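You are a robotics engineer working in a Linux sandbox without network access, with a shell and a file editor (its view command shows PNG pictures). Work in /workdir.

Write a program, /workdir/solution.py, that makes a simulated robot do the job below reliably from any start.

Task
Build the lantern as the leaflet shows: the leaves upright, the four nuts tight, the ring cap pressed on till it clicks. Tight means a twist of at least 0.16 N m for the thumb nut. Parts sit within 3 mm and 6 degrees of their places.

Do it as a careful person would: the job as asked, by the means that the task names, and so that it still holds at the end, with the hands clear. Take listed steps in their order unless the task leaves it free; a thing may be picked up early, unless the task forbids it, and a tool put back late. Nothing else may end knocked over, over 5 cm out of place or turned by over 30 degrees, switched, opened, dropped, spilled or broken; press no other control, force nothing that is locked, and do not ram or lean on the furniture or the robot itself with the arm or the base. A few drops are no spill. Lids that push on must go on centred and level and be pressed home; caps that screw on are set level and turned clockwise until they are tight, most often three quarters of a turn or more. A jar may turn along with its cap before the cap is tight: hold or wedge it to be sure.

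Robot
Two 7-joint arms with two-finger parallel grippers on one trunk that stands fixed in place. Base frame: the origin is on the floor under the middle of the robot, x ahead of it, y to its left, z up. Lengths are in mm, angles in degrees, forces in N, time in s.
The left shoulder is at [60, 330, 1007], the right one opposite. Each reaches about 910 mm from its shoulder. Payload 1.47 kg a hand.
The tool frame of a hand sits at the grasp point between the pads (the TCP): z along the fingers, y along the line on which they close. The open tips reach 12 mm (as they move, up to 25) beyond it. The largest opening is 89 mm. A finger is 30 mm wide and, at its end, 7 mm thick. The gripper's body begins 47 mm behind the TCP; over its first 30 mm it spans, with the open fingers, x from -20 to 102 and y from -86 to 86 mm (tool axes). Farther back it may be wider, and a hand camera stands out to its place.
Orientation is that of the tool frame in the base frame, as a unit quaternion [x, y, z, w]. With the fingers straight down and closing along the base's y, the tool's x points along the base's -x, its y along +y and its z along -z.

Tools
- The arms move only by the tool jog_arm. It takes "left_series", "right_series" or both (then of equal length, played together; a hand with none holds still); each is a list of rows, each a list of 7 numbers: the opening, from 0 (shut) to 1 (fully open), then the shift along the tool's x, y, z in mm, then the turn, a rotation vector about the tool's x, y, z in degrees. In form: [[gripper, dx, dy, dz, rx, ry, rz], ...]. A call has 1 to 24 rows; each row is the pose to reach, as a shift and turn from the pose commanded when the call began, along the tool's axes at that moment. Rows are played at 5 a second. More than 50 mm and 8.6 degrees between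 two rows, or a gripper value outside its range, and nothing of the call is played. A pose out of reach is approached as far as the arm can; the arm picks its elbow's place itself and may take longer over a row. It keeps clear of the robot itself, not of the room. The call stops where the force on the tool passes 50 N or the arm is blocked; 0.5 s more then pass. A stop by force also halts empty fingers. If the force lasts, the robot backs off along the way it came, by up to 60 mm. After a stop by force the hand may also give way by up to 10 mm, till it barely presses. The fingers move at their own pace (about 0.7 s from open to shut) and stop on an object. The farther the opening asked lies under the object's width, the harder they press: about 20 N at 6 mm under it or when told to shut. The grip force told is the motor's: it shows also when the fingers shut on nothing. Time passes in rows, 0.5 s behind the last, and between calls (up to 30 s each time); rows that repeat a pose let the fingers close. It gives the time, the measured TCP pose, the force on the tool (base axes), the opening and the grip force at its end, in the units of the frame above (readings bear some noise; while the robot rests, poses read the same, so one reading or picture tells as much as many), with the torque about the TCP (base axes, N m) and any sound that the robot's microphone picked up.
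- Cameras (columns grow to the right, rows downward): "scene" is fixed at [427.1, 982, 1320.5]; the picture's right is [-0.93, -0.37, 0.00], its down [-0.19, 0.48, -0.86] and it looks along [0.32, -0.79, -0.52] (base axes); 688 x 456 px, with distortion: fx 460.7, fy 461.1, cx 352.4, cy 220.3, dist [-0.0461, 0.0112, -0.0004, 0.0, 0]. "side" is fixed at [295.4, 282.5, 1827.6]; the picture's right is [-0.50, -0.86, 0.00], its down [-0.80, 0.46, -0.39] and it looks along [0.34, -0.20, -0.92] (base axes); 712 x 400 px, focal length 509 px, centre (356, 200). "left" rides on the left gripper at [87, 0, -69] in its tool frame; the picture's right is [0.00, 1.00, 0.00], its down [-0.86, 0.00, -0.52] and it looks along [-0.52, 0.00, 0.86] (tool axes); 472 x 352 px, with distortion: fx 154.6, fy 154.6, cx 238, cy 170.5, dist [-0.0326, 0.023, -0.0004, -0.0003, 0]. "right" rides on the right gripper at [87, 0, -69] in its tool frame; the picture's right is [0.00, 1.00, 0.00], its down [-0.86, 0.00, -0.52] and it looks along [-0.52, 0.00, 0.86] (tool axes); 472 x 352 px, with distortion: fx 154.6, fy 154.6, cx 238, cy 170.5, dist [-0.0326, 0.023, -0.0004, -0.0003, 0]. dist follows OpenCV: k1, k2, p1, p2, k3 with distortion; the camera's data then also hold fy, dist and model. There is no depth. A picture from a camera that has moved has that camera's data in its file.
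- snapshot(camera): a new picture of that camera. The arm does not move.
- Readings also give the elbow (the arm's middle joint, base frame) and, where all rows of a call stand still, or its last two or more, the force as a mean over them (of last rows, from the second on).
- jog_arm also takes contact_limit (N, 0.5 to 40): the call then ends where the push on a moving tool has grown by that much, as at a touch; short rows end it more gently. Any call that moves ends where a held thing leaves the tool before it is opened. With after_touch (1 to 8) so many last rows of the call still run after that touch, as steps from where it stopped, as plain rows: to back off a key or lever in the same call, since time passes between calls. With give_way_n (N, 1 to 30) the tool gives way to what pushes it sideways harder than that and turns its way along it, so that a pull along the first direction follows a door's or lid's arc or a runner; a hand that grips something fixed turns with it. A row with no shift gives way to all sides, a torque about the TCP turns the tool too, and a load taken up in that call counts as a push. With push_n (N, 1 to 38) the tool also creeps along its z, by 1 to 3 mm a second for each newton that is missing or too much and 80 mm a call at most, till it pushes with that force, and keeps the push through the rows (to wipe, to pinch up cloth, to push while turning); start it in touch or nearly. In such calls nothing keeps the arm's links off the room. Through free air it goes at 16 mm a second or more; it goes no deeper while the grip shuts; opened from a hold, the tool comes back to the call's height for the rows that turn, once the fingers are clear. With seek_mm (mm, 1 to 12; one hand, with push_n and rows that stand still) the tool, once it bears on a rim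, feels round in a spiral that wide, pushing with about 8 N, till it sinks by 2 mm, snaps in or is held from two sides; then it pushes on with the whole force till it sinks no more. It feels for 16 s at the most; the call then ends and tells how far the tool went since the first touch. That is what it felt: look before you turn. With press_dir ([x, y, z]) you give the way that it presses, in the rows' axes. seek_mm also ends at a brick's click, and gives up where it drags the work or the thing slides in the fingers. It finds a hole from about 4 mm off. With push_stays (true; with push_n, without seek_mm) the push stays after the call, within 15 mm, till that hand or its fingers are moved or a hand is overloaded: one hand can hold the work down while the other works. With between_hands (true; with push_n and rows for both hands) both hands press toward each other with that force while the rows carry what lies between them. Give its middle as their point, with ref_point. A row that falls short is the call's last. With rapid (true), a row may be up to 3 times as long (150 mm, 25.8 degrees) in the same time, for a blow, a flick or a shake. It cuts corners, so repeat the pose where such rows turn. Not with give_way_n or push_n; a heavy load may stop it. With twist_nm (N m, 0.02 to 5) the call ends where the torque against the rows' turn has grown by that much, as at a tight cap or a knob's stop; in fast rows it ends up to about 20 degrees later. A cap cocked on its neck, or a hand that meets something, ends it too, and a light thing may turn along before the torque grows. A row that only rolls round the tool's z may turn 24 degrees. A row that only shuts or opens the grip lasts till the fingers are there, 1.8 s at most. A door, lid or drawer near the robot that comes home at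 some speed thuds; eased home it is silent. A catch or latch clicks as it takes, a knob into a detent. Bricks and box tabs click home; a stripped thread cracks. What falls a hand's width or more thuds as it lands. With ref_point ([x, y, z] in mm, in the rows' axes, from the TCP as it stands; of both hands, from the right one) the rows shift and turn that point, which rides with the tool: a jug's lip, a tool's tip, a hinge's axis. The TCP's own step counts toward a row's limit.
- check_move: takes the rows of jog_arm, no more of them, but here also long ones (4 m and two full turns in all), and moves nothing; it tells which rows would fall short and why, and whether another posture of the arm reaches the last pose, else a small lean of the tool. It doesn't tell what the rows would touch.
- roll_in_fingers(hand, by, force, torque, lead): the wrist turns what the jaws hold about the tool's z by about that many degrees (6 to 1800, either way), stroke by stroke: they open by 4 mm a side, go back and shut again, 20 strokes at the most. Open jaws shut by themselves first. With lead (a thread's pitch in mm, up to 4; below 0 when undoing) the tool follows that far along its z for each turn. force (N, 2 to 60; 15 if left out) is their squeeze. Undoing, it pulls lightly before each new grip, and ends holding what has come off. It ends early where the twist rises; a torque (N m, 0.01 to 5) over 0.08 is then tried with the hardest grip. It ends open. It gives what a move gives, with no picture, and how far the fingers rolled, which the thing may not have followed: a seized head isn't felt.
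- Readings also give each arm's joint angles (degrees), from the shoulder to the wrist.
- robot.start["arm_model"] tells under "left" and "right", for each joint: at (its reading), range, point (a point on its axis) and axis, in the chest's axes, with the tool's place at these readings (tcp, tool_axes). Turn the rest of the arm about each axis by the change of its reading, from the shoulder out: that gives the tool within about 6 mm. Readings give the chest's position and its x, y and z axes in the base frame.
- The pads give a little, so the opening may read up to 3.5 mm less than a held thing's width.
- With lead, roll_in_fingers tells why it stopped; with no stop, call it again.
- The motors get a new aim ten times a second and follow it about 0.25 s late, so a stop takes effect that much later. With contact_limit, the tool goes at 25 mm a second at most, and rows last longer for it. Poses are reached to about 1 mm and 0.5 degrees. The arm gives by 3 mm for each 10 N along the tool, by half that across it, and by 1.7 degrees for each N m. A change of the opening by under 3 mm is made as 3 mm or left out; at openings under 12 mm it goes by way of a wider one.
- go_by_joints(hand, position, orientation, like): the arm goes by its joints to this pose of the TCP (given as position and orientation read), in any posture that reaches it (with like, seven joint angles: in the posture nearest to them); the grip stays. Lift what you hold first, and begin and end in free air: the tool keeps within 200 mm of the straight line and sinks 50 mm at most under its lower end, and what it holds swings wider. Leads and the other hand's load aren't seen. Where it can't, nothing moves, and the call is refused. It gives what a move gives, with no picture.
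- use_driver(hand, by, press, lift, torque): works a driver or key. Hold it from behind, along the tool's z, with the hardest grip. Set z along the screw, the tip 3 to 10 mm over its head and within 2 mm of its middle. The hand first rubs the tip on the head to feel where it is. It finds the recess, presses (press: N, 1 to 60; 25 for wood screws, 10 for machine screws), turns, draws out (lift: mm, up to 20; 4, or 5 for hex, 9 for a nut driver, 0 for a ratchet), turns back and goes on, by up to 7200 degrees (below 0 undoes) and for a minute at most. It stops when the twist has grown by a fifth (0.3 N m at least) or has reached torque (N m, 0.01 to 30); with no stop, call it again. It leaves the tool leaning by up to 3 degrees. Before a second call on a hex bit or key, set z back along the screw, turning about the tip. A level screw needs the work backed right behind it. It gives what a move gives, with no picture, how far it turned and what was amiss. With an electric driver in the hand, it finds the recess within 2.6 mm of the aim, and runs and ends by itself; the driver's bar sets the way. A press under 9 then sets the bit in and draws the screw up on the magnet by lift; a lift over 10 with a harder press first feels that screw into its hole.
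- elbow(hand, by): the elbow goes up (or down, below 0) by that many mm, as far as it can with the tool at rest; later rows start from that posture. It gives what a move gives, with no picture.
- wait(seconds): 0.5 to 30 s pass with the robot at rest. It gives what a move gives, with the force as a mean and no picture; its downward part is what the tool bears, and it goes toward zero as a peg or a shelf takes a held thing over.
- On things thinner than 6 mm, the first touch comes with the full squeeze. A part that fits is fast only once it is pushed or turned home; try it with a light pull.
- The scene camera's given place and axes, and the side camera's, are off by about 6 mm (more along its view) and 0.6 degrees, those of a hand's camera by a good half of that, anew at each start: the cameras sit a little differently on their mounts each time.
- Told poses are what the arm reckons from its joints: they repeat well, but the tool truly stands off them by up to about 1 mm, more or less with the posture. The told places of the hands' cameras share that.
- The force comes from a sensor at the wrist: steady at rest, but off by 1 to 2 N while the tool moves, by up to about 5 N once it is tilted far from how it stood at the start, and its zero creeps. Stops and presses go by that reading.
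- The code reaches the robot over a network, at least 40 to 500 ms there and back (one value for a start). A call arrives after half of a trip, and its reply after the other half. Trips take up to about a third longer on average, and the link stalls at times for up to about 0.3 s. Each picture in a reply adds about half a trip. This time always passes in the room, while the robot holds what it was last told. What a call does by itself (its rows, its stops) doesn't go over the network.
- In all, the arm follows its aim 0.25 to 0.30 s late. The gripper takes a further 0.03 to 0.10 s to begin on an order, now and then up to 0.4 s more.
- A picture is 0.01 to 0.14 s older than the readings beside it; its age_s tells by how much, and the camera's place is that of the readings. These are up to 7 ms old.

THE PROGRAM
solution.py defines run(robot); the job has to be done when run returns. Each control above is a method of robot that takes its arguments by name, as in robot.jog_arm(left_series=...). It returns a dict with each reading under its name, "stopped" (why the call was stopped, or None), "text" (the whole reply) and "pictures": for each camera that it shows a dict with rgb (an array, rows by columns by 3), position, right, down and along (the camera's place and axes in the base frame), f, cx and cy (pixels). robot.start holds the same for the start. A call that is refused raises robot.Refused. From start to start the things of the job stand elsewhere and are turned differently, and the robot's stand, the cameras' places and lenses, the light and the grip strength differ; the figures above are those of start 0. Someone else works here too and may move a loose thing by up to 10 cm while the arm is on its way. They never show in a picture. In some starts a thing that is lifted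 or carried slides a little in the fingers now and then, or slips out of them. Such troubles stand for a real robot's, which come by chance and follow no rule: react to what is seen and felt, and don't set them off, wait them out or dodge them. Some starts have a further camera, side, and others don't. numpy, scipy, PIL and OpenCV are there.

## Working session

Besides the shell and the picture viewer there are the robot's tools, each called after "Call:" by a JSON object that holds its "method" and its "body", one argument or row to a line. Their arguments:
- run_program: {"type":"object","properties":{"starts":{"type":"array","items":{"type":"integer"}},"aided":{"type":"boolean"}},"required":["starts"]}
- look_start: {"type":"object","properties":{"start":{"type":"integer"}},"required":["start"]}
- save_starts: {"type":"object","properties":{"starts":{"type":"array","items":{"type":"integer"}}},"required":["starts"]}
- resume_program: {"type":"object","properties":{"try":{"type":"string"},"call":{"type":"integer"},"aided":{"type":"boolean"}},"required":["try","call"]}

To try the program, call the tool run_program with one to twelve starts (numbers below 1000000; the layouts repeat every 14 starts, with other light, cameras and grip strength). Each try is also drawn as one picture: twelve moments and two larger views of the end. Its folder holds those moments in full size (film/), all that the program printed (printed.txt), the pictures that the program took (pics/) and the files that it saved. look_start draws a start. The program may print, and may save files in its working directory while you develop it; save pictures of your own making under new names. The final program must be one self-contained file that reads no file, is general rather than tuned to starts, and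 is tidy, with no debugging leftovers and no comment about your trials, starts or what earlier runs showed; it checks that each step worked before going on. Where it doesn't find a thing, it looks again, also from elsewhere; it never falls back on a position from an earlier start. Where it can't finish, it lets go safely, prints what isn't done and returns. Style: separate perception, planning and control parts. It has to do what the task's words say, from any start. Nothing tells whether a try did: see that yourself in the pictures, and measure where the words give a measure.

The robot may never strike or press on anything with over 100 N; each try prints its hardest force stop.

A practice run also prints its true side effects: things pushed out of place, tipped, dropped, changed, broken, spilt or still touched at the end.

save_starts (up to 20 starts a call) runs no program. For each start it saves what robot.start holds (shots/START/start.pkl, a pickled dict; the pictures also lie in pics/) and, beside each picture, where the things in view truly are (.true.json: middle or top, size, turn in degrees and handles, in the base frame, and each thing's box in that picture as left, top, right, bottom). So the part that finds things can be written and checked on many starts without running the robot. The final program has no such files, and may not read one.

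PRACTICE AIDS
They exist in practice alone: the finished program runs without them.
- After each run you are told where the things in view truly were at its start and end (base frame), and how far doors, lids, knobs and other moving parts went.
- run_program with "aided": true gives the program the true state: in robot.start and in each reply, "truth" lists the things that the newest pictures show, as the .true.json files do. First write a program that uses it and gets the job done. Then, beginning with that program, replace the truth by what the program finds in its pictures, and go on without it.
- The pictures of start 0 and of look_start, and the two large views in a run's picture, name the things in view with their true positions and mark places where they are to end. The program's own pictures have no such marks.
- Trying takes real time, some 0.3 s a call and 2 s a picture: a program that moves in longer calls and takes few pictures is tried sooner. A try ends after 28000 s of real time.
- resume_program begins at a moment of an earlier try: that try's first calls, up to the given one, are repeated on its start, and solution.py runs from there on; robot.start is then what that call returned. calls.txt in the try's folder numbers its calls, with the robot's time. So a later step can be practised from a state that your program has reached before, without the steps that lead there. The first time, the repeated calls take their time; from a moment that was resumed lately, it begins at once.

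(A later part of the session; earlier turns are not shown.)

```bash
cd /workdir && cat src/70_job.py; cat dev/e_right.py; cat dev/hooks.py; cat dev/build.sh
```

```text
# ======================================================================================
# The job
# ======================================================================================

ATTEMPTS = 6
MOST_RIGHTINGS = 6
MOST_CLOSE_LOOKS = 5
WORTH_A_TOW = 20.0
CLEAR_LEAD = 0.5


class Job:
    """The leaflet's steps, each tried anew after a fresh look if it fails."""

    def __init__(self, robot):
        self.robot, self.scene = robot, Scene()
        self.rig = Rig(robot, self.scene)
        self.handling = Handling(self.rig)
        self.survey, self.studied, self.lost_at = [], set(), None

    def build(self):
        for hand in self.rig.hands:
            hand.swing_to(hand.arm.park)
        self.persist(self.bring_base_in)
        while self.scene.next_kind():
            self.persist(self.fit_one, self.scene.next_kind())
        self.rig.park_both()

    def persist(self, step, *arguments):
        for attempts_left in reversed(range(ATTEMPTS)):
            try:
                checkpoint(self, step.__name__, arguments)  # dev
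                if not self.survey:
                    self.take_stock()
                return step(*arguments)
            except (Trouble, self.robot.Refused) as trouble:
                log('TROUBLE', repr(trouble))  # dev
                self.survey = []
                if not attempts_left:
                    raise

    def take_stock(self):
        """Find the lantern and all parts that are still needed, looking from elsewhere while one is lacking."""
        self.clear_hands()
        scene, views, examined = self.scene, [], []
        for _ in range(3):
            views += self.rig.survey()
            self.follow_up(scene.update(views), views, examined)
            if scene.lantern and not any(scene.lacking(kind) for kind in SEATS):
                break
            if self.lost_at is not None:
                views += self.rig.look_at(self.lost_at)
                self.lost_at = None
        if not scene.lantern:
            raise Trouble("the base isn't to be found")
        self.survey, self.lost_at = views, None
        log('STOCK', 'base', p6(scene.lantern.pose), {k: scene.lacking(k) for k in SEATS if scene.lacking(k)}, 't', self.rig.hands[1].reply['t'])  # dev
        stock_log(self, views)  # dev

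    def follow_up(self, leads, views, examined):
        """Look closely at parts that seem to be at new places, and judge them anew. Adds to `views` and `examined`."""
        while leads and len(examined) < MOST_CLOSE_LOOKS:
            part = leads.pop(0)
            if all(np.linalg.norm(part.middle - place) > 35 for place in examined):
                log('EXAMINE', part.kind, part.middle, 'lean %.0f' % lean_of(part.pose))  # dev
                views += self.rig.examine(part)
                examined.append(part.middle)
                self.scene.loose = [other for other in self.scene.loose if other is not part]
                if self.scene.lacking(part.kind):
                    leads = self.scene.search(views, part.kind) + [lead for lead in leads if lead.kind != part.kind or lead in self.scene.loose]

    def study(self, parts):
        """Take a closer look at the first of these posts or panes and at those beside it: where just they stand,
        and where the grooves are."""
        parts = [part for part in parts if distance(part.pose, parts[0].pose) < 200]
        middle, scenery = np.array([*np.mean([part.xy for part in parts], 0), TABLE + 70]), self.scene.things()
        views = list(self.survey)
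        for count in (3, 5):
            views += self.rig.look_at(middle, count)
            fit(views, {part: freedom_of(part) for part in parts}, scenery, (2, 1.5), {view: ARM_SLACK for view in views})
            leads = [orient_post(views, part, scenery) for part in parts if part.kind == "post"]
            log('  leads', np.array(leads))  # dev
            if min(leads, default=1) > CLEAR_LEAD:
                break
        self.studied.update(parts)

    def bring_base_in(self):
        """Draw the base to where the hands reach all of its seats, unless it stands there already."""
        scene, arms = self.scene, self.rig.arms
        for tows_made in range(4):
            racked = {kind: [part.pose[:3, 3] for part in scene.supply(kind) or [scene.lantern]] for kind in RACKED}
            suppliers = {kind: min(arms, key=lambda arm: arm.range_to(racked[kind]).max()) for kind in RACKED}
            small = [part for part in scene.loose if part.kind in SMALL]
            now = site_cost(scene.lantern.pose, arms, suppliers, scene.table)
            tows = plan_tows(scene.lantern, arms, suppliers, self.rig.planning_space(scene.lantern, *small), small)
            log('SITE', now, 'best', tows and tows[0][0], len(tows))  # dev
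            if now < np.inf and (tows_made or not tows or now < tows[0][0] + WORTH_A_TOW):
                return
            grips = ((tow, plan_rod_grip(arms, self.rig.planning_space(), scene.lantern, tow)) for _, tow in tows[:40])
            tow, grip = next((pair for pair in grips if pair[1]), (None, None))
            if not tow:
                break
            for part in tow.in_the_way(small):
                if part.fallen and self.stand_one_up(part.kind):
                    raise Trouble(f"the {part.kind} had to be stood up first")
                plan = plan_aside(Planner(arms, self.rig.planning_space(part), part), tow.room)
                if not plan:
                    raise Trouble(f"there is no room to put the {part.kind} aside")
                self.handling.carry(plan)
            self.handling.tow(*grip, tow)
            self.take_stock()
        raise Trouble("the base can't be brought within reach")

    def fit_one(self, kind):
        """Mount one more part of a kind. What has fallen is stood up first."""
        scene = self.scene
        for _ in range(MOST_RIGHTINGS):
            if not scene.open_seats[kind]:
                return
            for part in scene.supply(kind):
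                if scene.seat_under(part) is not None:
                    return self.handling.finish(part, scene.seat_under(part))
            if not self.stand_one_up(kind):
                if self.mount_one(kind):
                    return
                if not self.drag_one_clear(kind):
                    break
            self.take_stock()
        raise Trouble(f"there is no way to bring the {kind} to its place" if scene.supply(kind) else f"no {kind} is to be found")

    def stand_one_up(self, kind):
        """Stand a fallen part of a kind up, or get it one step nearer to that. Tells whether one could be taken."""
        for part in self.scene.supply(kind):
            plan = part.fallen and kind in RIGHTINGS and plan_righting(self.rig.arms, self.rig.planning_space(part), part)
            if plan:
                self.handling.turn_over(plan)
                return True
        return False

    def drag_one_clear(self, kind):
        """Slide a part that the fingers can't get round out into the open. Tells whether there was one."""
        for part in self.scene.supply(kind):
            plan = (part.fallen or kind in ("nut", "dish")) and plan_drag(self.rig.arms, self.rig.planning_space(part), part)
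            if plan:
                self.handling.drag(part, *plan)
                return True
        return False

    def mount_one(self, kind):
        """Mount a part that stands, by way of a spot on the table if one grip won't do. Tells whether there was a way."""
        scene, fitting = self.scene, FITTINGS[kind]
        parts = [part for part in scene.supply(kind) if not part.fallen]
        while kind in RACKED and not self.studied.issuperset(parts):
            self.study([part for part in parts if part not in self.studied])
        for relays_made in range(3 if parts else 0):
            planners = [Planner(self.rig.arms, self.rig.planning_space(part), part) for part in parts]
            goals = [scene.lantern.pose @ seat for seat in scene.open_seats[kind]]
            i, j, plan = pair_up(planners, goals, fitting)
            relay = None if plan and relays_made else plan_relay(planners[i], goals[j], fitting, plan)
            if relay:
                self.handling.carry(relay)
            elif plan:
                self.handling.mount(plan)
                return True
        return False

    def clear_hands(self):
        """Put back what is still held, and park both hands."""
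        for hand in self.rig.hands:
            hand.refresh()
            if hand.load and hand.width < GRIPS[hand.load.kind].width / 2:
                self.scene.loose.remove(hand.load)
                hand.load, self.lost_at = None, np.array([*hand.at[:2, 3], TABLE + 20])
        for hand in self.rig.hands:
            if hand.load:
                self.handling.put_back(hand)
        self.rig.park_both()

    def withdraw(self):
        """Get the hands empty and clear when the job can't go on. Tells whether they are."""
        for attempt in range(3):
            try:
                for hand in self.rig.hands:
                    if hand.load and attempt:
                        self.handling.abandon(hand)
                self.clear_hands()
                return True
            except (Trouble, self.robot.Refused):
                continue
        return False

    def left_to_do(self):
        return ", ".join(f"{len(seats)} x {kind}" for kind, seats in self.scene.open_seats.items() if seats) or "nothing"


def run(robot):
    job = Job(robot)
    try:
        job.build()
        print("The lantern is built.")
    except (Trouble, robot.Refused) as trouble:
        print(f"Stopped: {trouble}. Not mounted: {job.left_to_do()}.")
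        if not job.withdraw():
            print("The hands aren't clear of the table.")

import glob
def old_job(robot):
    for f in glob.glob('/workdir/runs/019_start*/log.txt'):
        last=[l for l in open(f) if l.startswith('== c01')]
        if last and abs(float(last[0].split()[-1])-robot.start['t'])<0.06:
            job=undump(f.replace('log.txt','c01.pkl'),robot); log('RESUMED',f)
            for p in job.scene.things(): p.shape=SHAPES[p.kind]
            return job
def run(robot):
    try:
        job=old_job(robot); sc=job.scene
        job.take_stock()
        for kind in ('candle','nut','cap','post'):
            for _ in range(5):
                if not any(p.fallen for p in sc.supply(kind)): break
                try:
                    if not job.stand_one_up(kind):
                        keepers=[p for p in sc.supply(kind) if not p.fallen]; sc.loose=[p for p in sc.loose if p.fallen]+[p for p in sc.loose if not p.fallen]
                        if kind=='post' or not job.drag_one_clear(kind): log('NO PLAN',kind); break
                except Trouble as e: log('TROUBLE',e)
                job.take_stock()
        job.survey=[]; checkpoint(job,'righted',())
    except Exception: log(traceback.format_exc()); raise


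import pickle, time, sys, copyreg, io, traceback
np.set_printoptions(precision=2,suppress=True,linewidth=250)
LOG=open('log.txt','w') if not globals().get('OFFLINE') else sys.stdout
QUIET=[False]
def log(*a):
    if not QUIET[0]: print(*a,file=LOG,flush=True)
def show(h,tag=''):
    extra=[l[:200] for l in h.reply['text'].split('\n') if not l.startswith(('left_','right_','t:','chest','left joints','right joints'))]
    log(tag,h.side[0],'t',h.reply['t'],h.at[:3,3],'d',h.at[:3,3]-h.aim[:3,3],'F',h.force,'M',h.moment,'w',h.width,*extra)
def p6(T): return np.r_[T[:3,3],turn_vector(T)]
NM={'lantern base':'base','lantern roof':'roof','corner post':'post','thumb nut':'nut','candle dish':'dish','lantern candle':'candle','ring cap':'cap','leaf pane':'pane'}
def truth_of(replies,kind,near):
    ts=[t for r in replies for t in r.get('truth',[]) if NM.get(t['name'])==kind]
    return min(ts,key=lambda t:np.linalg.norm(np.array(t['centre'])-near),default=None)
def tline(replies,part,T):
    c=apply(T,(0,0,part.shape.height/2 if part.kind!='base' else 81.5)); t=truth_of(replies,part.kind,c)
    if not t: return '%s ?'%part.kind
    per={'base':90,'roof':90,'post':360,'pane':180,'cap':180}.get(part.kind)
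    return '%s est-true %s yaw %s tilt %s foot %s'%(part.kind,(c-t['centre'])[:3 if part.kind!='base' else 2].round(1),per and round(wrap(yaw_of(T)-t['yaw'],per),1),t['tilt'],t['foot_top_z'][0])
class _P(pickle.Pickler):
    """Pickles the program's own classes by name, and leaves out the robot."""
    def persistent_id(self,o):
        if isinstance(o,type) and globals().get(o.__name__) is o and o.__module__==Part.__module__: return ('class',o.__name__)
        if o is self.robot: return ('robot',)
class _U(pickle.Unpickler):
    def persistent_load(self,k): return globals()[k[1]] if k[0]=='class' else self.robot
def dump(o,path,robot):
    p=_P(open(path,'wb'),2); p.robot=robot or object(); p.dump(o)
def undump(path,robot=None):
    u=_U(open(path,'rb')); u.robot=robot; return u.load()
COUNT=[0,0]
def keep(hd,tag,views,part,seat=None):
    COUNT[0]+=1; rs=[v.reply for v in views]
    dump(dict(scene=hd.scene,part=part,seat=seat,views=[(v.camera,v.reply['pictures'][v.camera.name],v.tools,v.openings) for v in views],truth=[r.get('truth') for r in rs]),'v%03d_%s.pkl'%(COUNT[0],tag),hd.rig.robot)
    T=hd.scene.lantern.pose@seat if seat is not None else part.pose_in(views[0].tools)
    log('  v%03d'%COUNT[0],tag,*([tline(rs,part,T)]+([tline(rs,hd.scene.lantern,hd.scene.lantern.pose)] if tag[:3]!='pre' else []) if 'truth' in rs[0] else []))
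def stock_log(job,views):
    COUNT[0]+=1; rs=[v.reply for v in views]
    dump(dict(scene=job.scene,views=[(v.camera,v.reply['pictures'][v.camera.name],v.tools,v.openings) for v in views]),'v%03d_stock.pkl'%COUNT[0],job.robot)
    if 'truth' in rs[0]: log('  v%03d'%COUNT[0],' | '.join(tline(rs,p,p.pose).replace('est-true ','').split(' tilt')[0].replace(' yaw None','') for p in [job.scene.lantern]+job.scene.loose))
def checkpoint(job,name,args):
    COUNT[1]+=1; t=job.robot.wait(seconds=0.5)['t']
    for h in job.rig.hands: h.reply={k:v for k,v in h.reply.items() if k not in ('pictures','truth')}
    for v in job.survey: v.maps={}
    sv=job.survey; job.survey=[(v.camera,v.reply['pictures'][v.camera.name],v.tools,v.openings) for v in sv] if len(job.studied)<8 and job.scene.open_seats['pane'] else sv and [None]
    dump(job,'c%02d.pkl'%COUNT[1],job.robot); job.survey=sv; log('== c%02d'%COUNT[1],name,args,'t',t)
_run=run
def run(robot):
    try: _run(robot)
    except Exception: log(traceback.format_exc()); raise
#!/bin/bash
# dev: sources + hooks (+ extra file); final: sources without the "# dev" lines
cd /workdir
if [ "$1" = final ]; then cat src/[0-9]*.py | grep -v '  # dev$' > solution.py
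else cat src/[0-9]*.py dev/hooks.py $2 > solution.py; fi
python3 -m py_compile solution.py && wc -l solution.py
```

```bash
cd /workdir && sed -n 1,330p src/40_plan.py
```

```text
# ======================================================================================
# Planning: what the arms reach, and what they would touch
# ======================================================================================

WRIST_BACK, WRIST_ASIDE, FOREARM_RADIUS, ARM_SPAN = 247.0, 76.0, 63.0, 642.0
MOST_TWIST, ARMS_APART = 160.0, 140.0


def heading_of(T):
    return float(np.degrees(np.arctan2(T[0, 1], -T[1, 1])))


class Arm:
    """The joints of one arm, from the robot's own model."""

    def __init__(self, start, side):
        model = start["arm_model"][side]
        chest = pose(start["chest position"], np.array(start["chest axes"]).T)
        self.side, self.zero = side, np.array(model["at"])
        self.low, self.high = np.array(model["range"]).T
        self.points, self.axes = apply(chest, model["point"]), unit(np.array(model["axis"]) @ chest[:3, :3].T)
        self.tool = chest @ pose(model["tcp"], np.array(model["tool_axes"]).T)
        self.shoulder = self.points[0]
        self.park = tool_pose((420, 430 * np.sign(self.shoulder[1]), 1050), 0)

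    def forward(self, angles):
        """The tool's pose, and a point and the direction of each joint's axis."""
        T, points, axes = np.eye(4), [], []
        for point, axis, change in zip(self.points, self.axes, angles - self.zero):
            points.append(apply(T, point))
            axes.append(T[:3, :3] @ axis)
            R = turn(axis * change)
            T = T @ pose(point - R @ point, R)
        return T @ self.tool, np.array(points), np.array(axes)

    def posture(self, goal):
        """Joint angles for a pose with the elbow straight up and the last joint in mid-range."""
        sense = self.axes[0][2]
        angles = np.array([sense * self.bearing(goal), 15, 0, 100, 0, 55, -sense * self.twist(goal)])
        for _ in range(40):
            T, points, axes = self.forward(angles)
            miss = np.r_[(goal[:3, 3] - T[:3, 3]) / 300, np.radians(turn_vector(goal[:3, :3] @ T[:3, :3].T))]
            J = np.vstack([np.cross(axes, T[:3, 3] - points).T / 300, axes.T])
            J[:, 2] = 0
            step = J.T @ np.linalg.solve(J @ J.T + 1e-3 * np.eye(6), miss)
            angles = np.clip(angles + np.degrees(step) / max(1, np.abs(step).max() / 0.3), self.low + 2, self.high - 2)
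        return angles

    def attains(self, T):
        """Whether the joints' ranges allow this pose."""
        reached = self.forward(self.posture(T))[0]
        return distance(reached, T) < 3 and angle_between(reached, T) < 1

    def range_to(self, points):
        return np.linalg.norm(np.asarray(points)[..., :2] - self.shoulder[:2], axis=-1)

    def bearing(self, T):
        return float(np.degrees(np.arctan2(T[1, 3] - self.shoulder[1], T[0, 3] - self.shoulder[0])))

    def twist(self, T):
        return wrap(heading_of(T) - self.bearing(T))

    def wrist(self, T):
        """Where the forearm ends: behind the tool, and off its axis toward the shoulder."""
        behind = T[:3, 3] - WRIST_BACK * T[:3, 2]
        inward = self.shoulder - behind
        return behind + WRIST_ASIDE * unit(inward - (inward @ T[:3, 2]) * T[:3, 2])

    def spare(self, T):
        """By how much the arm could stretch beyond this pose."""
        return ARM_SPAN - np.linalg.norm(self.wrist(T) - self.shoulder)

    def footprint(self, T):
        """Points along the arm as it is seen from above."""
        wrist = T[:3, 3] - WRIST_BACK * T[:3, 2]
        return np.vstack([np.linspace(self.shoulder, wrist, 12), np.linspace(wrist, T[:3, 3], 6),
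                          apply(T, [HAND_CAMERA.centre])])[:, :2]

    def within_reach(self, T):
        while self.spare(T) < -0.5:
            T = shifted(T, self.spare(T) * direction(self.bearing(T)))
        return T

    def blend(self, A, B, step=42.0, swing=8.0):
        """Poses after A on the straight way to B; the wrist never turns through the end of its range."""
        first, last = (self.bearing(T) + self.twist(T) for T in (A, B))
        lean_a, lean_b = turn((0, 0, -first)) @ A[:3, :3], turn((0, 0, -last)) @ B[:3, :3]
        change = turn_vector(lean_a.T @ lean_b)
        n = int(np.ceil(max(1, distance(A, B) / step, (abs(last - first) + np.linalg.norm(change)) / swing)))
        return [pose(A[:3, 3] + s * (B[:3, 3] - A[:3, 3]), turn((0, 0, first + s * (last - first))) @ lean_a @ turn(s * change))
                for s in np.arange(1, n + 1) / n]


class Space:
    """The things that stand on the table, and the arms with their tools at `stances`, as obstacles to a hand."""

    def __init__(self, things, table, stances):
        self.table, self.footprints = table, {arm: arm.footprint(T) for arm, T in stances.items()}
        self.points = np.vstack([apply(thing.pose, thing.shape.skin) for thing in things] or [np.zeros((0, 3))])

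    def clearance(self, arm, T, opening, load=None):
        """The least gap to the hand, its forearm and a load, which is a shape and its pose in the tool frame."""
        solids = gripper_solids(opening) + [HAND_CAMERA, Box((0, 0, -WRIST_BACK), (55, 55, 50))]
        corners, wrist = apply(T, np.vstack([solid.hull() for solid in solids])), arm.wrist(T)
        gaps = [self.table.leaflet_gap(corners).min(), 10 * (corners[:, 2].min() - TABLE), wrist[2] - FOREARM_RADIUS - TABLE,
                apply(T, HAND_CAMERA.hull())[:, 2].min() - TABLE]
        points = self.points[self.points[:, 2] > corners[:, 2].min() - 60]
        local = apply(inverse(T), points)
        local = local[(np.abs(local[:, :2]) < 140).all(1)]
        gaps += [solid.gap(local).min(initial=40) for solid in solids]
        forearm = unit(arm.shoulder - wrist)
        nearest = wrist + np.clip((points - wrist) @ forearm, 0, 400)[:, None] * forearm
        gaps.append(np.linalg.norm(points - nearest, axis=1).min(initial=200) - FOREARM_RADIUS)
        own = arm.footprint(T)
        gaps += [np.linalg.norm(own[:, None] - theirs, axis=2).min() - ARMS_APART
                 for other, theirs in self.footprints.items() if other is not arm]
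        if load:
            shape, where = load[0], T @ load[1]
            local = apply(inverse(where), self.points)
            local = local[np.linalg.norm(local, axis=1) < np.hypot(shape.radius, shape.height) + 40]
            gaps += [solid.gap(local).min(initial=40) for solid in shape.solids]
            gaps.append(self.table.leaflet_gap(apply(where, shape.hull)).min())
        return min(gaps)

    def route(self, arm, A, B, opening, load=None, berths=(20,)):
        """A way from A over the things to B, as two lists of poses: till over B, and down to it. Or None.
        Away from its ends it gives the things the first of these berths that it can."""
        hanging = np.vstack([[0, 0, 25]] + ([apply(load[1], load[0].hull)] if load else []))
        drop = max(-(hanging @ T[2, :3]).min() for T in (A, B))
        ends = [(T[:2, 3], min(self.clearance(arm, T, opening, load) - 2, 0)) for T in (A, B)]
        margin = lambda T: min(gap + 0.2 * np.linalg.norm(T[:2, 3] - xy) for xy, gap in ends)
        for berth, height in itertools.product(berths, (200, 245, 290, 150, 100) if load else (190, 240, 290)):
            z = max(TABLE + height + drop, A[2, 3], B[2, 3])
            corners = [A, raised(A, z - A[2, 3]), raised(B, z - B[2, 3]), B]
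            up, across, down = ([arm.within_reach(T) for T in arm.blend(P, Q, 25)] for P, Q in zip(corners, corners[1:]))
            if all(self.clearance(arm, T, opening, load) >= min(berth, margin(T)) for T in up + across + down):
                return up + across, down[:-1] + [B]
        return None


# ======================================================================================
# Planning: grips, and who carries what
# ======================================================================================

class Grip:
    """How a kind of part is taken: across what width, between which heights over its foot, from which sides,
    how much wider the fingers open, and how far it is lifted before it goes anywhere."""

    def __init__(self, width, tip_height, top, heading_step, play, lift):
        self.width, self.tip_height, self.top = width, tip_height, top
        self.headings, self.opening, self.lift = range(0, 360, heading_step), width + play, lift
        self.depth = top - tip_height

    def tool(self, heading, tilt):
        """The tool's pose in the part's frame. The line of contact passes through the middle of the pads."""
        T, sine = tool_pose((0, 0, 0), heading, tilt), np.sin(np.radians(tilt))
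        aside = np.clip(0.5 * min(self.depth, 35) * sine, -10, 10)
        tip = (self.tip_height + (15 - abs(aside)) * abs(sine)) * UP
        return shifted(T, tip + aside * T[:3, 0] - tip_reach(self.width) * T[:3, 2])


GRIPS = {
    "base": Grip(6, 130, ROD_TOP, 15, 24, 6),
    "dish": Grip(54, 7.5, 20, 15, 18, 25),
    "candle": Grip(42, 38, 70, 15, 22, 25),
    "post": Grip(24, 89, POST_HEIGHT, 90, 16, 28),
    "pane": Grip(3, 85, PANE_HEIGHT, 180, 19, 28),
    "roof": Grip(36, 35, CHIMNEY_TOP, 15, 24, 25),
    "nut": Grip(23, 3.5, NUT_HEIGHT, 15, 19, 25),
    "cap": Grip(48, 2.0, 9, 36, 22, 25),
}
TILTS = (0, 6, -6, 12, -12, 18, 24, 30, 36, 42, 48)


class Fitting:
    """How a kind of part goes on: how high over its seat it meets the lantern, from how high it is brought down,
    by what steps it may be turned there, with which tilts of the hand, how far off its seat it is sure to bear
    on the entry (along and across the pads), up to what height it counts as seated, and how high it rests
    before it is screwed or pressed home."""

    def __init__(self, entry, rise, symmetry, tilts=TILTS, aside=None, play=2.5, rests_at=0.0):
        self.entry, self.rise, self.symmetry, self.tilts = entry, rise, symmetry, tilts
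        self.aside, self.play, self.rests_at = aside, play, rests_at


FITTINGS = {
    "dish": Fitting(POCKET, 165, 15, (0,), (0, 5)),
    "candle": Fitting(16, 160, 15, (0,), (0, 5), play=8),
    "post": Fitting(ROD_TOP - POST_FOOT, ROD_TOP - POST_FOOT + 16, 360, aside=(6.5, 6.5)),
    "pane": Fitting(ROOF_FOOT - BASE_THICK, ROD_TOP - BASE_THICK + 8, 180, aside=(0, 7), play=8),
    "roof": Fitting(ROD_TOP - ROOF_FOOT, ROD_TOP - ROOF_FOOT + 24, 90, aside=(0, 9)),
    "nut": Fitting(ROD_TOP - ROOF_FOOT - ROOF_THICK, 24, 15, (0,), (0, 5), rests_at=RESTS_AT["nut"]),
    "cap": Fitting(STUD_TOP - CHIMNEY_TOP, 30, 90, (0, 6, 12), rests_at=RESTS_AT["cap"]),
}
ON_THE_TABLE = Fitting(0, 45, 15, play=40)
IN_THE_RACK = Fitting(RACK_THICK - RACK_FLOOR, 50, 180, play=5)
AWKWARD = 42.0


class Carry:
    """A plan: `arm` takes `part` with the tool at `hold` in the part's frame and brings it to `goal`."""

    def __init__(self, cost, arm, part, hold, goal, opening):
        self.cost, self.arm, self.part, self.hold, self.goal, self.opening = cost, arm, part, hold, goal, opening

    def has_route(self, space, hover):
        """Whether there is a way for the part from where it is lifted to that height over its goal."""
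        grip = GRIPS[self.part.kind]
        lifted = raised(self.part.pose @ self.hold, grip.lift)
        hovering = self.arm.within_reach(raised(self.goal @ self.hold, hover))
        return bool(space.route(self.arm, lifted, hovering, grip.width, (self.part.shape, inverse(self.hold))))


def look_height(part):
    """How far over its grip the hand stops for a last look at a part."""
    return 55 if part.fallen else part.shape.height - GRIPS[part.kind].tip_height + 20


def hover_height(part, fitting):
    """How far over its seat a carried part comes to a halt: so high that no slide in the fingers lets it strike."""
    return max(fitting.rise, fitting.entry + GRIPS[part.kind].depth)


def visit_cost(arm, space, T, opening, rise):
    """How awkward it is to come down to the pose T from `rise` above it; infinite if it can't be done."""
    spare, twist = min(arm.spare(T), arm.spare(raised(T, rise))), abs(arm.twist(T))
    if spare < 0 or twist > MOST_TWIST:
        return np.inf
    gap, climb = np.inf, max(rise, TABLE + ROD_TOP - T[2, 3])
    for height in np.linspace(0, climb, int(climb / 40) + 2):
        gap = min(gap, space.clearance(arm, arm.within_reach(raised(T, height)), opening))
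        if gap < 2:
            return np.inf
    return 0.4 * max(30 - spare, 0) + 0.02 * max(150 - spare, 0) + 0.03 * twist + 1.5 * max(15 - gap, 0)


class Planner:
    """Plans the carrying of one part; it remembers what each way of taking and of putting it costs."""

    def __init__(self, arms, space, part):
        self.arms, self.space, self.part, self.grip, self.costs = arms, space, part, GRIPS[part.kind], {}

    def cost(self, arm, where, heading, tilt, rise):
        key = (arm, where.tobytes(), heading % 360, tilt)
        if key not in self.costs:
            self.costs[key] = visit_cost(arm, self.space, where @ self.grip.tool(heading, tilt), self.grip.opening, rise)
        return self.costs[key]

    def carry(self, goal, fitting):
        """The best way to bring the part to `goal`, or None."""
        part, grip, options = self.part, self.grip, []
        for tilt, arm in itertools.product(fitting.tilts, self.arms):
            if options and min(option.cost for option in options) < 0.5 * abs(tilt) + 4:
                break
            for heading in grip.headings:
                take = self.cost(arm, part.pose, heading, tilt, look_height(part)) + 0.5 * abs(tilt)
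                for yaw in range(0, 360, fitting.symmetry) if take < np.inf else ():
                    cost = take + self.cost(arm, goal, heading + yaw, tilt, fitting.rise)
                    if cost < np.inf:
                        options.append(Carry(cost, arm, part, grip.tool(heading, tilt), goal @ upright(0, 0, 0, yaw), grip.opening))
        options.sort(key=lambda option: option.cost)
        return next((option for option in options[:12] if option.has_route(self.space, hover_height(part, fitting))), None)


def pair_up(planners, goals, fitting):
    """Share the parts out among the goals. Gives the pair to begin with, as two indices, and its plan or None."""
    plans = [[planner.carry(goal, fitting) for goal in goals] for planner in planners]
    costs = np.array([[plan.cost if plan else 1e3 for plan in row] for row in plans])
    i, j = min(zip(*linear_sum_assignment(costs)), key=lambda pair: costs[pair])
    return i, j, plans[i][j]


def free_spots(arms, space, radius, near, keep_out=None):
    """Places on the table where a part of that radius is easy to take again, those close to `near` first."""
    spots = np.array([(x, y, TABLE) for x in range(480, 800, 15) for y in range(-660, 760, 15)], float)
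    ranges = np.min([arm.range_to(spots) for arm in arms], 0)
    good = (space.table.inside(spots) > radius + 20) & (space.table.leaflet_gap(spots) > radius + 50) & (ranges < 685)
    if keep_out:
        good &= keep_out(spots) > radius + 8
    room = np.full(len(spots), 100.0)
    for above, margin in ((0, 18), (45, 40)):
        points = space.points[space.points[:, 2] >= TABLE + above, :2]
        if len(points):
            room = np.minimum(room, KDTree(points).query(spots[:, :2])[0] - radius - margin)
    cost = np.linalg.norm(spots[:, :2] - near, axis=1) + 8 * np.maximum(30 - room, 0)
    chosen = []
    for spot in spots[good & (room > 0)][cost[good & (room > 0)].argsort()]:
        if all(np.linalg.norm(spot - other) > 40 for other in chosen):
            chosen.append(spot)
    return [pose(spot) for spot in chosen]


def plan_relay(planner, goal, fitting, direct):
    """A plan to set a part down where it can be taken anew and brought to `goal`.
    None if there is none, or if the `direct` plan is about as good."""
    if direct and direct.cost < AWKWARD:
        return None
    options, kind = [], planner.part.kind
    for spot in free_spots(planner.arms, planner.space, planner.part.shape.radius, goal[:2, 3])[:25] if kind != "pane" else ():
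        first = planner.carry(spot, ON_THE_TABLE)
        second = first and Planner(planner.arms, planner.space, Part(kind, first.goal)).carry(goal, fitting)
        if second and (not direct or second.cost + 0.3 * first.cost < direct.cost - 12):
            options.append((first.cost + second.cost, first))
        if len(options) == 4:
            break
    return min(options, key=lambda option: option[0])[1] if options else None


def plan_aside(planner, keep_out):
    """A plan to set a part down nearby, where `keep_out` leaves room, or None."""
    spots = free_spots(planner.arms, planner.space, planner.part.shape.radius, planner.part.xy, keep_out)
    plans = itertools.islice(filter(None, (planner.carry(spot, ON_THE_TABLE) for spot in spots)), 3)
    return min(plans, key=lambda plan: plan.cost, default=None)


def plan_set_down(arm, space, load, near):
    """Poses on the table where an arm can stand the part that it holds, the handiest first."""
    hold, opening = inverse(load.pose), GRIPS[load.kind].opening
    for spot in free_spots([arm], space, load.shape.radius, near):
        goals = [spot @ upright(0, 0, 0, yaw) for yaw in range(0, 360, 30)]
        costs = [visit_cost(arm, space, goal @ hold, opening, look_height(load)) for goal in goals]
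        if min(costs) < AWKWARD:
            yield goals[np.argmin(costs)]


# ======================================================================================
# Planning: standing a fallen part up
# ======================================================================================
```

```bash
cd /workdir && sed -n 331,610p src/40_plan.py
```

```text
class Righting:
    """How a fallen part is taken: between which heights of its axis, and how well within the pads these should lie;
    and with what lean and from how high it may be let go and still come to stand."""

    def __init__(self, sections, bite, lean, drop):
        self.sections, self.bite, self.lean, self.drop = sections, bite, lean, drop


RIGHTINGS = {
    "post": Righting(((86, 94), (60, 68), (108, 116)), 10, 0, 1),
    "candle": Righting(((42, 62), (25, 45)), 10, 4, 2),
    "dish": Righting(((0, 20),), 5, 20, 10),
    "nut": Righting(((4.5, NUT_HEIGHT),), 4, 16, 12),
    "cap": Righting(((0, 9),), 4, 20, 10),
}
STEEPEST = 53.0
PAD_HALF_WIDTH = 15.0


class SideGrip:
    """A way to take a fallen part and to put it down with another `lean`. `frame` is the part's own, spun so
    that the fingers close along its y and come from its -x side, `swing` off its axis; `side` is 1 with the
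    camera on the +x side and -1 with it opposite. The closing line is off the level by `roll`."""

    def __init__(self, part, frame, swing, side, roll, lean):
        self.part, self.how, self.width = part, RIGHTINGS[part.kind], GRIPS[part.kind].width
        self.axes = frame @ tool_pose((0, 0, 0), 90 - 90 * side, side * swing)
        self.rest = part.shape.resting(turn((0, lean, 0)) @ frame[:3, :3].T)
        self.opening = min(GRIPS[part.kind].opening + 0.6 * abs(roll), FULL_OPENING)
        self.cost = 0.4 * abs(roll) + 0.2 * abs(swing - lean) + 0.5 * (lean if lean < 45 else 0)

    def holds(self):
        """Triples of (cost, the tool's pose in the part's frame, by how much the part drops when it is let go)
        for the firmest holds at which the fingers clear the table and what else the part may lie on."""
        part, how = self.part, self.how
        shifts = np.array([(aside, 0, bite) for aside in range(-14, 15) for bite in range(-3, 18)], float)
        fingers = np.vstack([gripper_solids(opening)[k].hull() for opening in (self.opening, self.width) for k in (2, 5)])
        skin = apply(part.pose, part.shape.skin)
        for rank, section in enumerate(how.sections):
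            tips = shifted(self.axes, np.mean(section) * UP)
            tool = tips @ pose(-tip_reach(self.width) * UP)
            line = apply(inverse(tips), np.linspace(*section, 9)[:, None] * UP)[None] - shifts[:, None]
            firmness = ramp(np.minimum(PAD_HALF_WIDTH - np.abs(line[..., 0]), -line[..., 2]), 0, how.bite).mean(1)
            taking, putting = (apply(T @ tool, fingers)[:, 2].min() + shifts @ (T @ tool)[2, :3] for T in (part.pose, self.rest))
            drop = np.maximum(1 - putting, 0)
            cost = np.where((firmness > 0.3) & (drop <= how.drop), 25 * (1 - firmness) + drop + 0.1 * shifts[:, 2], np.inf)
            floors = (max(TABLE + 1.5, skin[:, 2].min() + over) for over in (-20, 3, 9))
            for k in {np.argmin(np.where(taking > floor, cost, 1e9)) for floor in floors}:
                hold = tool @ pose(shifts[k])
                passing = np.vstack([apply(inverse(raised(part.pose @ hold, rise)), skin) for rise in (0, 12, 24, 36)])
                if (cost[k] < np.inf and taking[k] > TABLE + 1.5
                        and min(solid.gap(passing).min() for solid in gripper_solids(self.opening) + [HAND_CAMERA]) > 3):
                    yield self.cost + cost[k] + 2 * rank, hold, drop[k]

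    def best_take(self, arm, space):
        """The best of these holds for an arm, with the cost of getting there added, or None."""
        roughly = self.part.pose @ shifted(self.axes, self.part.shape.middle)
        if arm.spare(roughly) < -45 or abs(arm.twist(roughly)) > MOST_TWIST + 5:
            return None
        takes = [(cost + visit_cost(arm, space, self.part.pose @ hold, self.opening, look_height(self.part)), hold, drop)
                 for cost, hold, drop in self.holds()]
        return min((take for take in takes if take[0] < np.inf), key=lambda take: take[0], default=None)


def side_grips(part, leans):
    """The ways to take a fallen part and put it down with one of these leans. A post is the same at either end."""
    for where in [part.pose] + [part.shape.flipped(part.pose)] * (part.kind == "post"):
        low_side = np.degrees(np.arctan2(-where[2, 1], -where[2, 0]))
        spins = [(low_side + roll, roll) for roll in (0, 12, -12, 24, -24)]
        if lean_of(where) > 170:
            spins = [(spin, 0) for spin in range(0, 360, 30)]
        for (spin, roll), tilt, side, lean in itertools.product(spins, (52, 45, 38, 30, 15, 0, -20, -40), (1, -1), leans):
            if abs(lean_of(where) - tilt - lean) < STEEPEST:
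                yield SideGrip(Part(part.kind, where), upright(0, 0, 0, spin), lean_of(where) - tilt, side, roll, lean)


def plan_turn(arms, space, part, leans, radius):
    """Plans to take a fallen part and put it on a free spot with one of these leans, the best first."""
    grips = sorted(side_grips(part, leans), key=lambda grip: grip.cost)
    takes = ((grip.best_take(arm, space), arm, grip) for grip, arm in itertools.product(grips, arms))
    takes = sorted(itertools.islice((each for each in takes if each[0]), 24), key=lambda each: each[0][0])
    spots = {arm: free_spots([arm], space, radius, arm.shoulder[:2] + 500 * unit(part.xy - arm.shoulder[:2]))[:8] for arm in arms}
    for first in range(0, len(takes), 4):
        plans = []
        for (take_cost, hold, drop), arm, grip in takes[first:first + 4]:
            end = inverse(part.pose) @ grip.part.pose
            for spot, yaw in itertools.product(spots[arm], range(0, 360, 30)):
                goal = spot @ upright(0, 0, drop, yaw) @ grip.rest
                cost = take_cost + visit_cost(arm, space, goal @ hold, grip.opening, ON_THE_TABLE.rise)
                if cost < np.inf:
                    plans.append(Carry(cost, arm, part, end @ hold, goal @ inverse(end), grip.opening))
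        for plan in sorted(plans, key=lambda plan: plan.cost)[:40]:
            if (plan.arm.attains(part.pose @ plan.hold) and plan.arm.attains(plan.goal @ plan.hold)
                    and plan.has_route(space, ON_THE_TABLE.rise)):
                yield plan


def plan_righting(arms, space, part):
    """A plan to stand a fallen part up, or else to lay it down so that it can be stood up next. Or None."""
    most = RIGHTINGS[part.kind].lean
    stand_up = lambda fallen: next(plan_turn(arms, space, fallen, sorted({0, most / 2, most}), fallen.shape.radius + 10), None)
    direct = stand_up(part)
    if direct:
        return direct
    lying = {"cap": (110,), "nut": (90, 100)}.get(part.kind, (90,))
    for plan in itertools.islice(plan_turn(arms, space, part, lying, np.linalg.norm(part.shape.middle) + 15), 12):
        if stand_up(Part(part.kind, shifted(part.shape.resting(plan.goal[:3, :3], TABLE), (*apply(plan.goal, part.shape.middle)[:2], 0)))):
            return plan
    return None


def plan_drag(arms, space, part):
    """A plan to slide a low part out into the open with the shut fingers pressed on it:
    the arm, the tool's pose as it touches the part, and the shift. Or None."""
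    skin = apply(part.pose, part.shape.skin)
    top = np.array([*part.middle[:2], skin[np.linalg.norm(skin[:, :2] - part.middle[:2], axis=1) < 14, 2].max()])
    walls = KDTree(np.vstack([space.points[space.points[:, 2] > skin[:, 2].min() + 3], [[0, 0, 0]]]))
    room = lambda shift: min(walls.query(skin + shift)[0].min(), 50)
    options = []
    for length, heading in itertools.product((50, 90, 140), range(0, 360, 10)):
        shift = length * direction(heading)
        end = top + shift
        if (min(room(share * shift) for share in np.linspace(0.05, 1, length // 6)) > min(room(0), 6) - 1
                and space.table.inside(end) > part.shape.radius + 35 and space.table.leaflet_gap(end[None])[0] > 80):
            far = min(arm.range_to(end) for arm in arms)
            options.append((0.1 * length - room(shift) + 0.3 * max(far - 620, 0) + 1.5 * max(far - 750, 0), shift))
    for _, shift in sorted(options, key=lambda option: option[0])[:20]:
        touches = []
        for arm, heading, tilt in itertools.product(arms, range(0, 360, 30), (0, 15, 30, 45)):
            T = tool_pose(top, heading, tilt) @ pose((PAD_HALF_WIDTH * (tilt > 0), 0, -tip_reach(0)))
            touches.append((0.3 * tilt + sum(visit_cost(arm, space, shifted(T, s), 0, 30) for s in (0 * shift, shift)), arm, T))
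        cost, arm, T = min(touches, key=lambda touch: touch[0])
        if cost < np.inf:
            return arm, T, shift
    return None


# ======================================================================================
# Planning: where to look from
# ======================================================================================

# Position, heading and tilt of the tool for the views of the whole table.
SURVEY = {
    "right": [(540, -400, 970, -25, 25), (640, -330, 960, 45, 10), (720, -180, 970, 10, 30),
              (600, -130, 960, -50, 10), (540, -20, 970, 30, 25)],
    "left": [(540, 590, 970, 25, 25), (640, 450, 960, -45, 10), (700, 300, 970, -10, 25),
             (600, 220, 960, 50, 10), (680, 80, 970, -25, 30)],
}


def survey_poses(arm, top, variant):
    """Views of the table from over the height `top`; each variant takes them from somewhat elsewhere."""
    dx, dy, swing = ((0, 0, 0), (-40, -70, 20), (-20, 70, -20))[variant % 3]
    return [arm.within_reach(tool_pose((x + dx, y + dy, max(z, top + 60)), heading + swing, tilt))
            for x, y, z, heading, tilt in SURVEY[arm.side]]


def lookout(mount, target, azimuth, aside, above):
    """The tool's pose for a look at `target` from that side, with the target well clear of the fingers."""
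    T = tool_pose((0, 0, 0), azimuth + 180, np.degrees(np.arctan2(aside, above)))
    return shifted(T, target + aside * direction(azimuth) + above * UP - (T @ mount)[:3, 3])


def lookouts(arm, mount, space, target, asides):
    """Triples of (azimuth, distance aside, tool pose) for the looks at `target` that an arm can take."""
    for azimuth, aside in itertools.product(range(0, 360, 15), asides):
        T = lookout(mount, target, azimuth, aside, max(0.7 * aside, TABLE + 310 - target[2]))
        wrist = T[:3, 3] - WRIST_BACK * T[:3, 2]
        if (arm.spare(T) > 15 and abs(arm.twist(T)) < 80 and wrist[0] > 230 and arm.range_to(wrist) > 280
                and space.clearance(arm, T, FULL_OPENING) > 15):
            yield azimuth, aside, T


def close_lookouts(arm, mount, space, part):
    """The same for looks at a small part from just over it, with the camera's distance."""
    for heading, tilt, above in itertools.product(range(0, 360, 30), (0, 25), (40, 90, 150)):
        T = arm.within_reach(tool_pose(part.middle + (part.shape.radius + above) * UP, heading, tilt))
        target, sight = apply(inverse(T), [part.middle]), (T @ mount)[:3, 3] - part.middle
        hidden = any(solid.hides(target, mount[:3, 3], 15)[0] for solid in gripper_solids(FULL_OPENING))
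        if (not hidden and unit(-sight) @ (T @ mount)[:3, 2] > 0.77 and abs(arm.twist(T)) < MOST_TWIST
                and space.clearance(arm, T, FULL_OPENING) > 15):
            yield np.degrees(np.arctan2(sight[1], sight[0])), 2 * np.linalg.norm(sight), T


# ======================================================================================
# Planning: where the base should stand
# ======================================================================================

TRAILER_LENGTHS = (130.0, 200.0)
PLATE = Box((0, 0, 0), (77, 77, 1e4))


def towed(start, rod, end, length, share=1.0):
    """Pose of the base after its rod (a point in its frame) is drawn that share of the straight way to `end`."""
    first = apply(start, rod)
    way = (end - first) * (1, 1, 0)
    behind = np.degrees(np.arctan2(-way[1], -way[0]))
    angle = np.radians(wrap(yaw_of(start) + np.degrees(np.arctan2(-rod[1], -rod[0])) - behind))
    swing = 2 * np.arctan(np.tan(angle / 2) * np.exp(-share * np.linalg.norm(way) / length)) - angle
    return pose(first + share * way, turn((0, 0, np.degrees(swing))) @ start[:3, :3]) @ pose(-rod)


def site_cost(site, arms, suppliers, table):
    """How awkward the lantern is to build with its base at `site`; infinite if it can't be done.
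    `suppliers` names the arm that reaches the posts and the one that reaches the panes."""
    def tilt(arm, seat, period):
        T = site @ seat
        use = np.cos(np.radians(wrap(yaw_of(T) - arm.bearing(T), period)))
        return max(arm.range_to(T[:3, 3]) - 645, 0) / (4.3 * max(use, 0.05))

    overhang = -table.inside(apply(site, PLATE.hull())).min()
    rods = np.array([(site @ seat)[:3, 3] for seat in SEATS["nut"]])
    farthest = np.min([arm.range_to(rods) for arm in arms], 0).max()
    tilts = [min(tilt(arm, seat, 90) + 30 * (arm is not suppliers["post"]) for arm in arms) for seat in SEATS["post"]]
    pane_tilts = [tilt(suppliers["pane"], seat, 180) for seat in SEATS["pane"]]
    if overhang > 35 or farthest > 687 or max(pane_tilts) > 36:
        return np.inf
    tilts += pane_tilts
    return max(overhang + 15, 0) + 0.5 * max(farthest - 640, 0) + 2 * max(farthest - 675, 0) + 0.25 * sum(tilts) + 0.5 * max(tilts)


class Tow:
    """A plan to draw the base by one rod to `end`, and the room that this takes."""

    def __init__(self, start, rod, end):
        self.rod, self.end = rod, end
        self.sites = [towed(start, rod, end, length) for length in TRAILER_LENGTHS]
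        self.lane = [towed(start, rod, end, length, share) for length in TRAILER_LENGTHS for share in np.linspace(0.15, 1, 6)]

    @staticmethod
    def gap(poses, points):
        return np.min([PLATE.gap(apply(inverse(T), points)) for T in poses], 0)

    def room(self, points):
        """How far points keep from where the base passes and from where the hands will work."""
        return np.minimum(self.gap(self.lane, points) - 15, self.gap(self.sites, points) - 45)

    def in_the_way(self, parts):
        return [part for part in parts if self.room(part.pose[None, :3, 3])[0] < part.shape.radius]


def plan_tows(base, arms, suppliers, fixed, loose):
    """Ways to draw the base to a good site, the best first. `fixed` is the space of all that stays."""
    options, low = [], fixed.points[fixed.points[:, 2] < TABLE + 30]
    for seat in SEATS["nut"]:
        rod = seat[:3, 3] * (1, 1, 0)
        first, leading = apply(base.pose, rod), unit(base.pose[:3, :3] @ rod)
        for x, y in itertools.product(range(480, 700, 15), range(-150, 280, 15)):
            end = np.array([x, y, TABLE])
            if unit(end - first) @ leading < 0.3:
                continue
            sites = [towed(base.pose, rod, end, length) for length in TRAILER_LENGTHS]
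            cost = max(site_cost(site, arms, suppliers, fixed.table) for site in sites)
            if cost < np.inf:
                tow = Tow(base.pose, rod, end)
                lane_gap, site_gap = (tow.gap(poses, low).min(initial=99) for poses in (tow.lane, tow.sites))
                if lane_gap > 10:
                    cost += 10 * len(tow.in_the_way(loose)) + max(30 - lane_gap, 0) + 0.5 * max(45 - site_gap, 0)
                    options.append((cost + 10 * (1 - unit(end - first) @ leading), tow))
    return sorted(options, key=lambda option: option[0])


def plan_rod_grip(arms, space, base, tow):
    """The arm and the tool's pose in the base's frame for a tow, or None."""
    grip, options = GRIPS["base"], []
    way = tow.end - apply(base.pose, tow.rod)
    for arm, tilt, heading in itertools.product(arms, TILTS, grip.headings):
        hold = pose(tow.rod) @ grip.tool(heading, tilt)
        T = base.pose @ hold
        cost = 0.5 * abs(tilt) + visit_cost(arm, space, T, grip.opening, look_height(base))
        if cost < np.inf and arm.spare(raised(shifted(T, way), 60)) > 10:
            options.append((cost + 0.05 * abs(arm.twist(shifted(T, way))), arm, hold))
    return min(options, key=lambda option: option[0])[1:] if options else None
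```

```bash
cd /workdir && sed -n 150,443p runs/020_start71/log.txt | grep -v -E 'sighting|confirm|wick|  off' | cut -c1-240; cat dev/dry.py
```

```text
STOCK base [716.22 206.52 740.     0.     0.    10.36] {'cap': 1} t 931.1
  v001 base [ 0.2 -0.5] yaw 0.4 | roof [ 0.3 -1.   0. ] yaw -0.2 | post [-0.3 -0.5  0.4] yaw -90.2 | post [-0.2 -0.4  0.4] yaw -89.7 | post [ 0.4 -0.7  0.4] yaw -90.0 | pane [-0.1 -0.7  0.4] yaw -0.2 | pane [-0.2 -0.1  0.4] yaw -0.7 | pane 
PICK nut [589.46 282.07] left cost 26 head -60 -> 60 tilt 128 to [544.8  443.32 757.13]
  v002 pre_nut nut est-true [0.5 0.1 0.5] yaw None tilt 180 foot 740.0
  shut l t 984.9 [584.5 290.8 768.2] d [-0.11  0.16 -0.63] F [-0.6  0.2  0.2] M [-0.01 -0.06  0.03] w 23.1
  weight nut 0.10
  stopped l t 1011.4 [550.7 453.1 769.1] d [ 0.02 -0.4  -0.12] F [-0.5  0.   0.8] M [ 0.07 -0.1   0.  ] w 23.1 stopped in row 17 (left hand): the force on the tool changed by as much as was asked; the commanded pose now lies on the row's li
  lower h -1.0 push [-2.3 -0.4  5.1] offset [0. 0. 0.]
  set down -1.0 l t 1013.2 [550.8 453.1 769.1] d [ 0.12 -0.4   2.  ] F [-2.5 -0.5  5.2] M [ 0.05 -0.05  0.04] w 23.1
EXAMINE nut [548.41 454.29 749.75] lean 0
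STOCK base [716.25 206.41 740.    -0.     0.    10.32] {'cap': 1} t 1302.0
  v003 base [ 0.3 -0.6] yaw 0.3 | roof [ 0.3 -1.   0. ] yaw -0.2 | post [-0.2 -0.5  0.4] yaw -90.6 | post [-0.2 -0.3  0.4] yaw -89.6 | post [ 0.4 -0.6  0.4] yaw -89.7 | pane [-0.1 -0.8  0.4] yaw -0.2 | pane [-0.1 -0.4  0.4] yaw -0.8 | pane 
DRAG nut [729.01 317.97 751.4 ] [-49.24   8.68   0.  ] tilt 45
  stopped l t 1337.3 [722.7 322.2 790.4] d [-0.63  0.95  0.11] F [-0.5  0.1  0.7] M [-0.02 -0.04  0.02] w 0.0 stopped in row 13 (left hand): the force on the tool changed by as much as was asked; the commanded pose now lies on the row's lin
  on it l t 1338.9 [723.1 322.  790.4] d [-0.23  0.75  2.  ] F [-1.4 -0.1  3.3] M [-0.03 -0.04  0.02] w 0.0
  dragged l t 1343.3 [674.1 331.1 788.6] d [0.01 1.17 0.2 ] F [-0.3  0.1 -0.2] M [-0.05 -0.09  0.01] w 0.0
EXAMINE post [ 823.96 -246.69  751.58] lean 89
EXAMINE nut [719.33 320.95 752.1 ] lean 48
STOCK base [716.18 206.46 740.    -0.     0.    10.35] {'cap': 1} t 1659.8
  v004 base [ 0.2 -0.5] yaw 0.4 | roof [ 0.3 -1.1  0. ] yaw -0.2 | post [-0.2 -0.4  0.4] yaw -90.3 | post [-0.2 -0.4  0.4] yaw -89.7 | post [ 0.4 -0.7  0.4] yaw -90.2 | pane [-0.1 -0.8  0.4] yaw -0.2 | pane [-0.1 -0.3  0.4] yaw -0.8 | pane 
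PICK nut [713.23 317.21] left cost 38 head 33 -> 0 tilt 68 to [522.31 330.   742.41]
  v005 pre_nut nut est-true [-0.1  0.3 -0.4] yaw None tilt 53 foot 733.0
  shut l t 1695.8 [718.4 320.7 771.9] d [0.  0.2 0.2] F [-0.3 -0.3  0. ] M [ 0.04 -0.07  0.03] w 24.0
  weight nut 0.80
  stopped l t 1717.7 [513.8 329.  767.7] d [ 0.03 -1.   -0.04] F [-0.1 -0.4  0.3] M [-0.01 -0.07  0.08] w 24.0 stopped in row 16 (left hand): the force on the tool changed by as much as was asked; the commanded pose now lies on the row's li
  lower h -0.6 push [-1.1  0.4  5. ] offset [0. 0. 0.]
  set down -0.6 l t 1719.6 [513.7 329.  767.6] d [-0.07 -1.    1.9 ] F [-1.3  0.1  4.4] M [-0.03 -0.12  0.05] w 24.0
EXAMINE nut [521.1  328.38 749.75] lean 0
EXAMINE nut [566.57 247.35 749.75] lean 0
STOCK base [716.24 206.38 740.    -0.     0.    10.34] {'cap': 1} t 2069.0
  v006 base [ 0.2 -0.6] yaw 0.3 | roof [ 0.3 -1.1  0. ] yaw -0.2 | post [-0.2 -0.4  0.4] yaw -90.7 | post [-0.2 -0.5  0.4] yaw -89.7 | post [ 0.4 -0.7  0.4] yaw -89.9 | pane [-0.1 -0.7  0.4] yaw -0.2 | pane [-0.1 -0.3  0.4] yaw -0.8 | pane 
NO PLAN post
== c01 righted () t 2082.8
"""Planning only: perfect perception, moves happen at once."""
exec(open('/workdir/dev/load.py').read())
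import os
class FakeRobot:
    class Refused(Exception): pass
    def __init__(s,n): s.start=pickle.load(open(f'/workdir/shots/{n%14}/start.pkl','rb'))
    def wait(s,seconds): return s.start
def checkpoint(*a): pass
def stock(s):
    src=s if os.path.exists(f'/tmp/stock{s}.pkl') else 1
    parts,racks,tb=pickle.load(open(f'/tmp/stock{src}.pkl','rb')); table=TableTop.__new__(TableTop); table.__dict__=tb
    if src==s: parts=[Part(*p) for p in parts]
    else:
        parts=true_parts(s); table.leaflet=table.leaflet*0+(980-table.origin[0]-table.cell*np.arange(len(table.leaflet)))[:,None]
        sp=Space(parts,table,{}); parts.append(Part('nut',free_spots([Arm(FakeRobot(s).start,k) for k in ('left','right')],sp,Part('nut',np.eye(4)),(700,200))[0]))
    return parts,table
def dry(s,parts,table,verbose=True):
    job=Job(FakeRobot(s)); sc=job.scene; rig=job.rig; hd=job.handling; out=[]
    sc.table=table; sc.lantern=[p for p in parts if p.kind=='base'][0]; sc.loose=[p for p in parts if p.kind!='base']; sc.racks=[rack_under(p) for p in parts if p.kind in RACKED]
    def play(h,poses,**o):
        for T in poses: assert h.arm.spare(T)>-4,('reach',h.arm.spare(T),p6(T))
        h.aim=h.at=poses[-1]; h.width=GRIPS[h.load.kind].width if h.load else h.opening; return dict(stopped=None)
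    Hand.play=play; Hand.refresh=lambda h:0; Hand.holds=lambda h,w:True
    def swing(h,g): h.aim=h.at=g
    Hand.swing_to=swing; Hand.unwind=lambda h:None; Hand.roll=lambda h,a,t:(a,True); Rig.look=lambda r,h:None
    G=globals(); G.update(keep=lambda *a:None,show=lambda *a:None,confirm=lambda *a:True,lower=lambda h,g,e,p:h.play([g]) or 1,feel_slide=lambda *a:0,click_on=lambda *a:True,tighten=lambda *a:6)
    Scene.gauge=lambda *a:(1,1); Scene.seen_on_seat=lambda *a:1
    def ts(): job.clear_hands(); job.survey=[1]
    def study(ps):
        n=len(rig.look_round(np.array([*np.mean([p.xy for p in ps],0),810]),3,rig.hands)); job.studied.update(ps)
        if n<3: out.append('only %d views of %s'%(n,ps[0].kind))
    job.take_stock=ts; job.study=study
    def lg(*a):
        if a[0]=='PICK': out.append('%s%s%s%s'%(a[1][:3],a[3][0].upper(),a[6][5:] if a[6][5:]!='0' else '','' if a[8][2]>741 else '>')+'/'+a[4][5:])
        elif a[0]=='TOW': out.append('TOW%s(%d,%d,%d)'%(a[4][0].upper(),*a[3][0][:2],wrap(a[3][0][5],90)))
        elif a[0]=='SITE': out.append('[%.0f/%.0f]'%(a[1],a[3] or -1))
        elif a[0] in('TROUBLE','  NO WATCHER'): out.append('!'+str(a[-1]).strip())
    G['log']=lg; t0=time.time()
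    try: job.build(); ok=True
    except Trouble as e: ok=False
    if verbose or not ok: print(s,'OK' if ok else 'FAIL','%.0fs'%(time.time()-t0),' '.join(out),flush=True)
    return ok
if __name__=='__main__':
    for s in map(int,sys.argv[1:]): dry(s,*stock(s))
```

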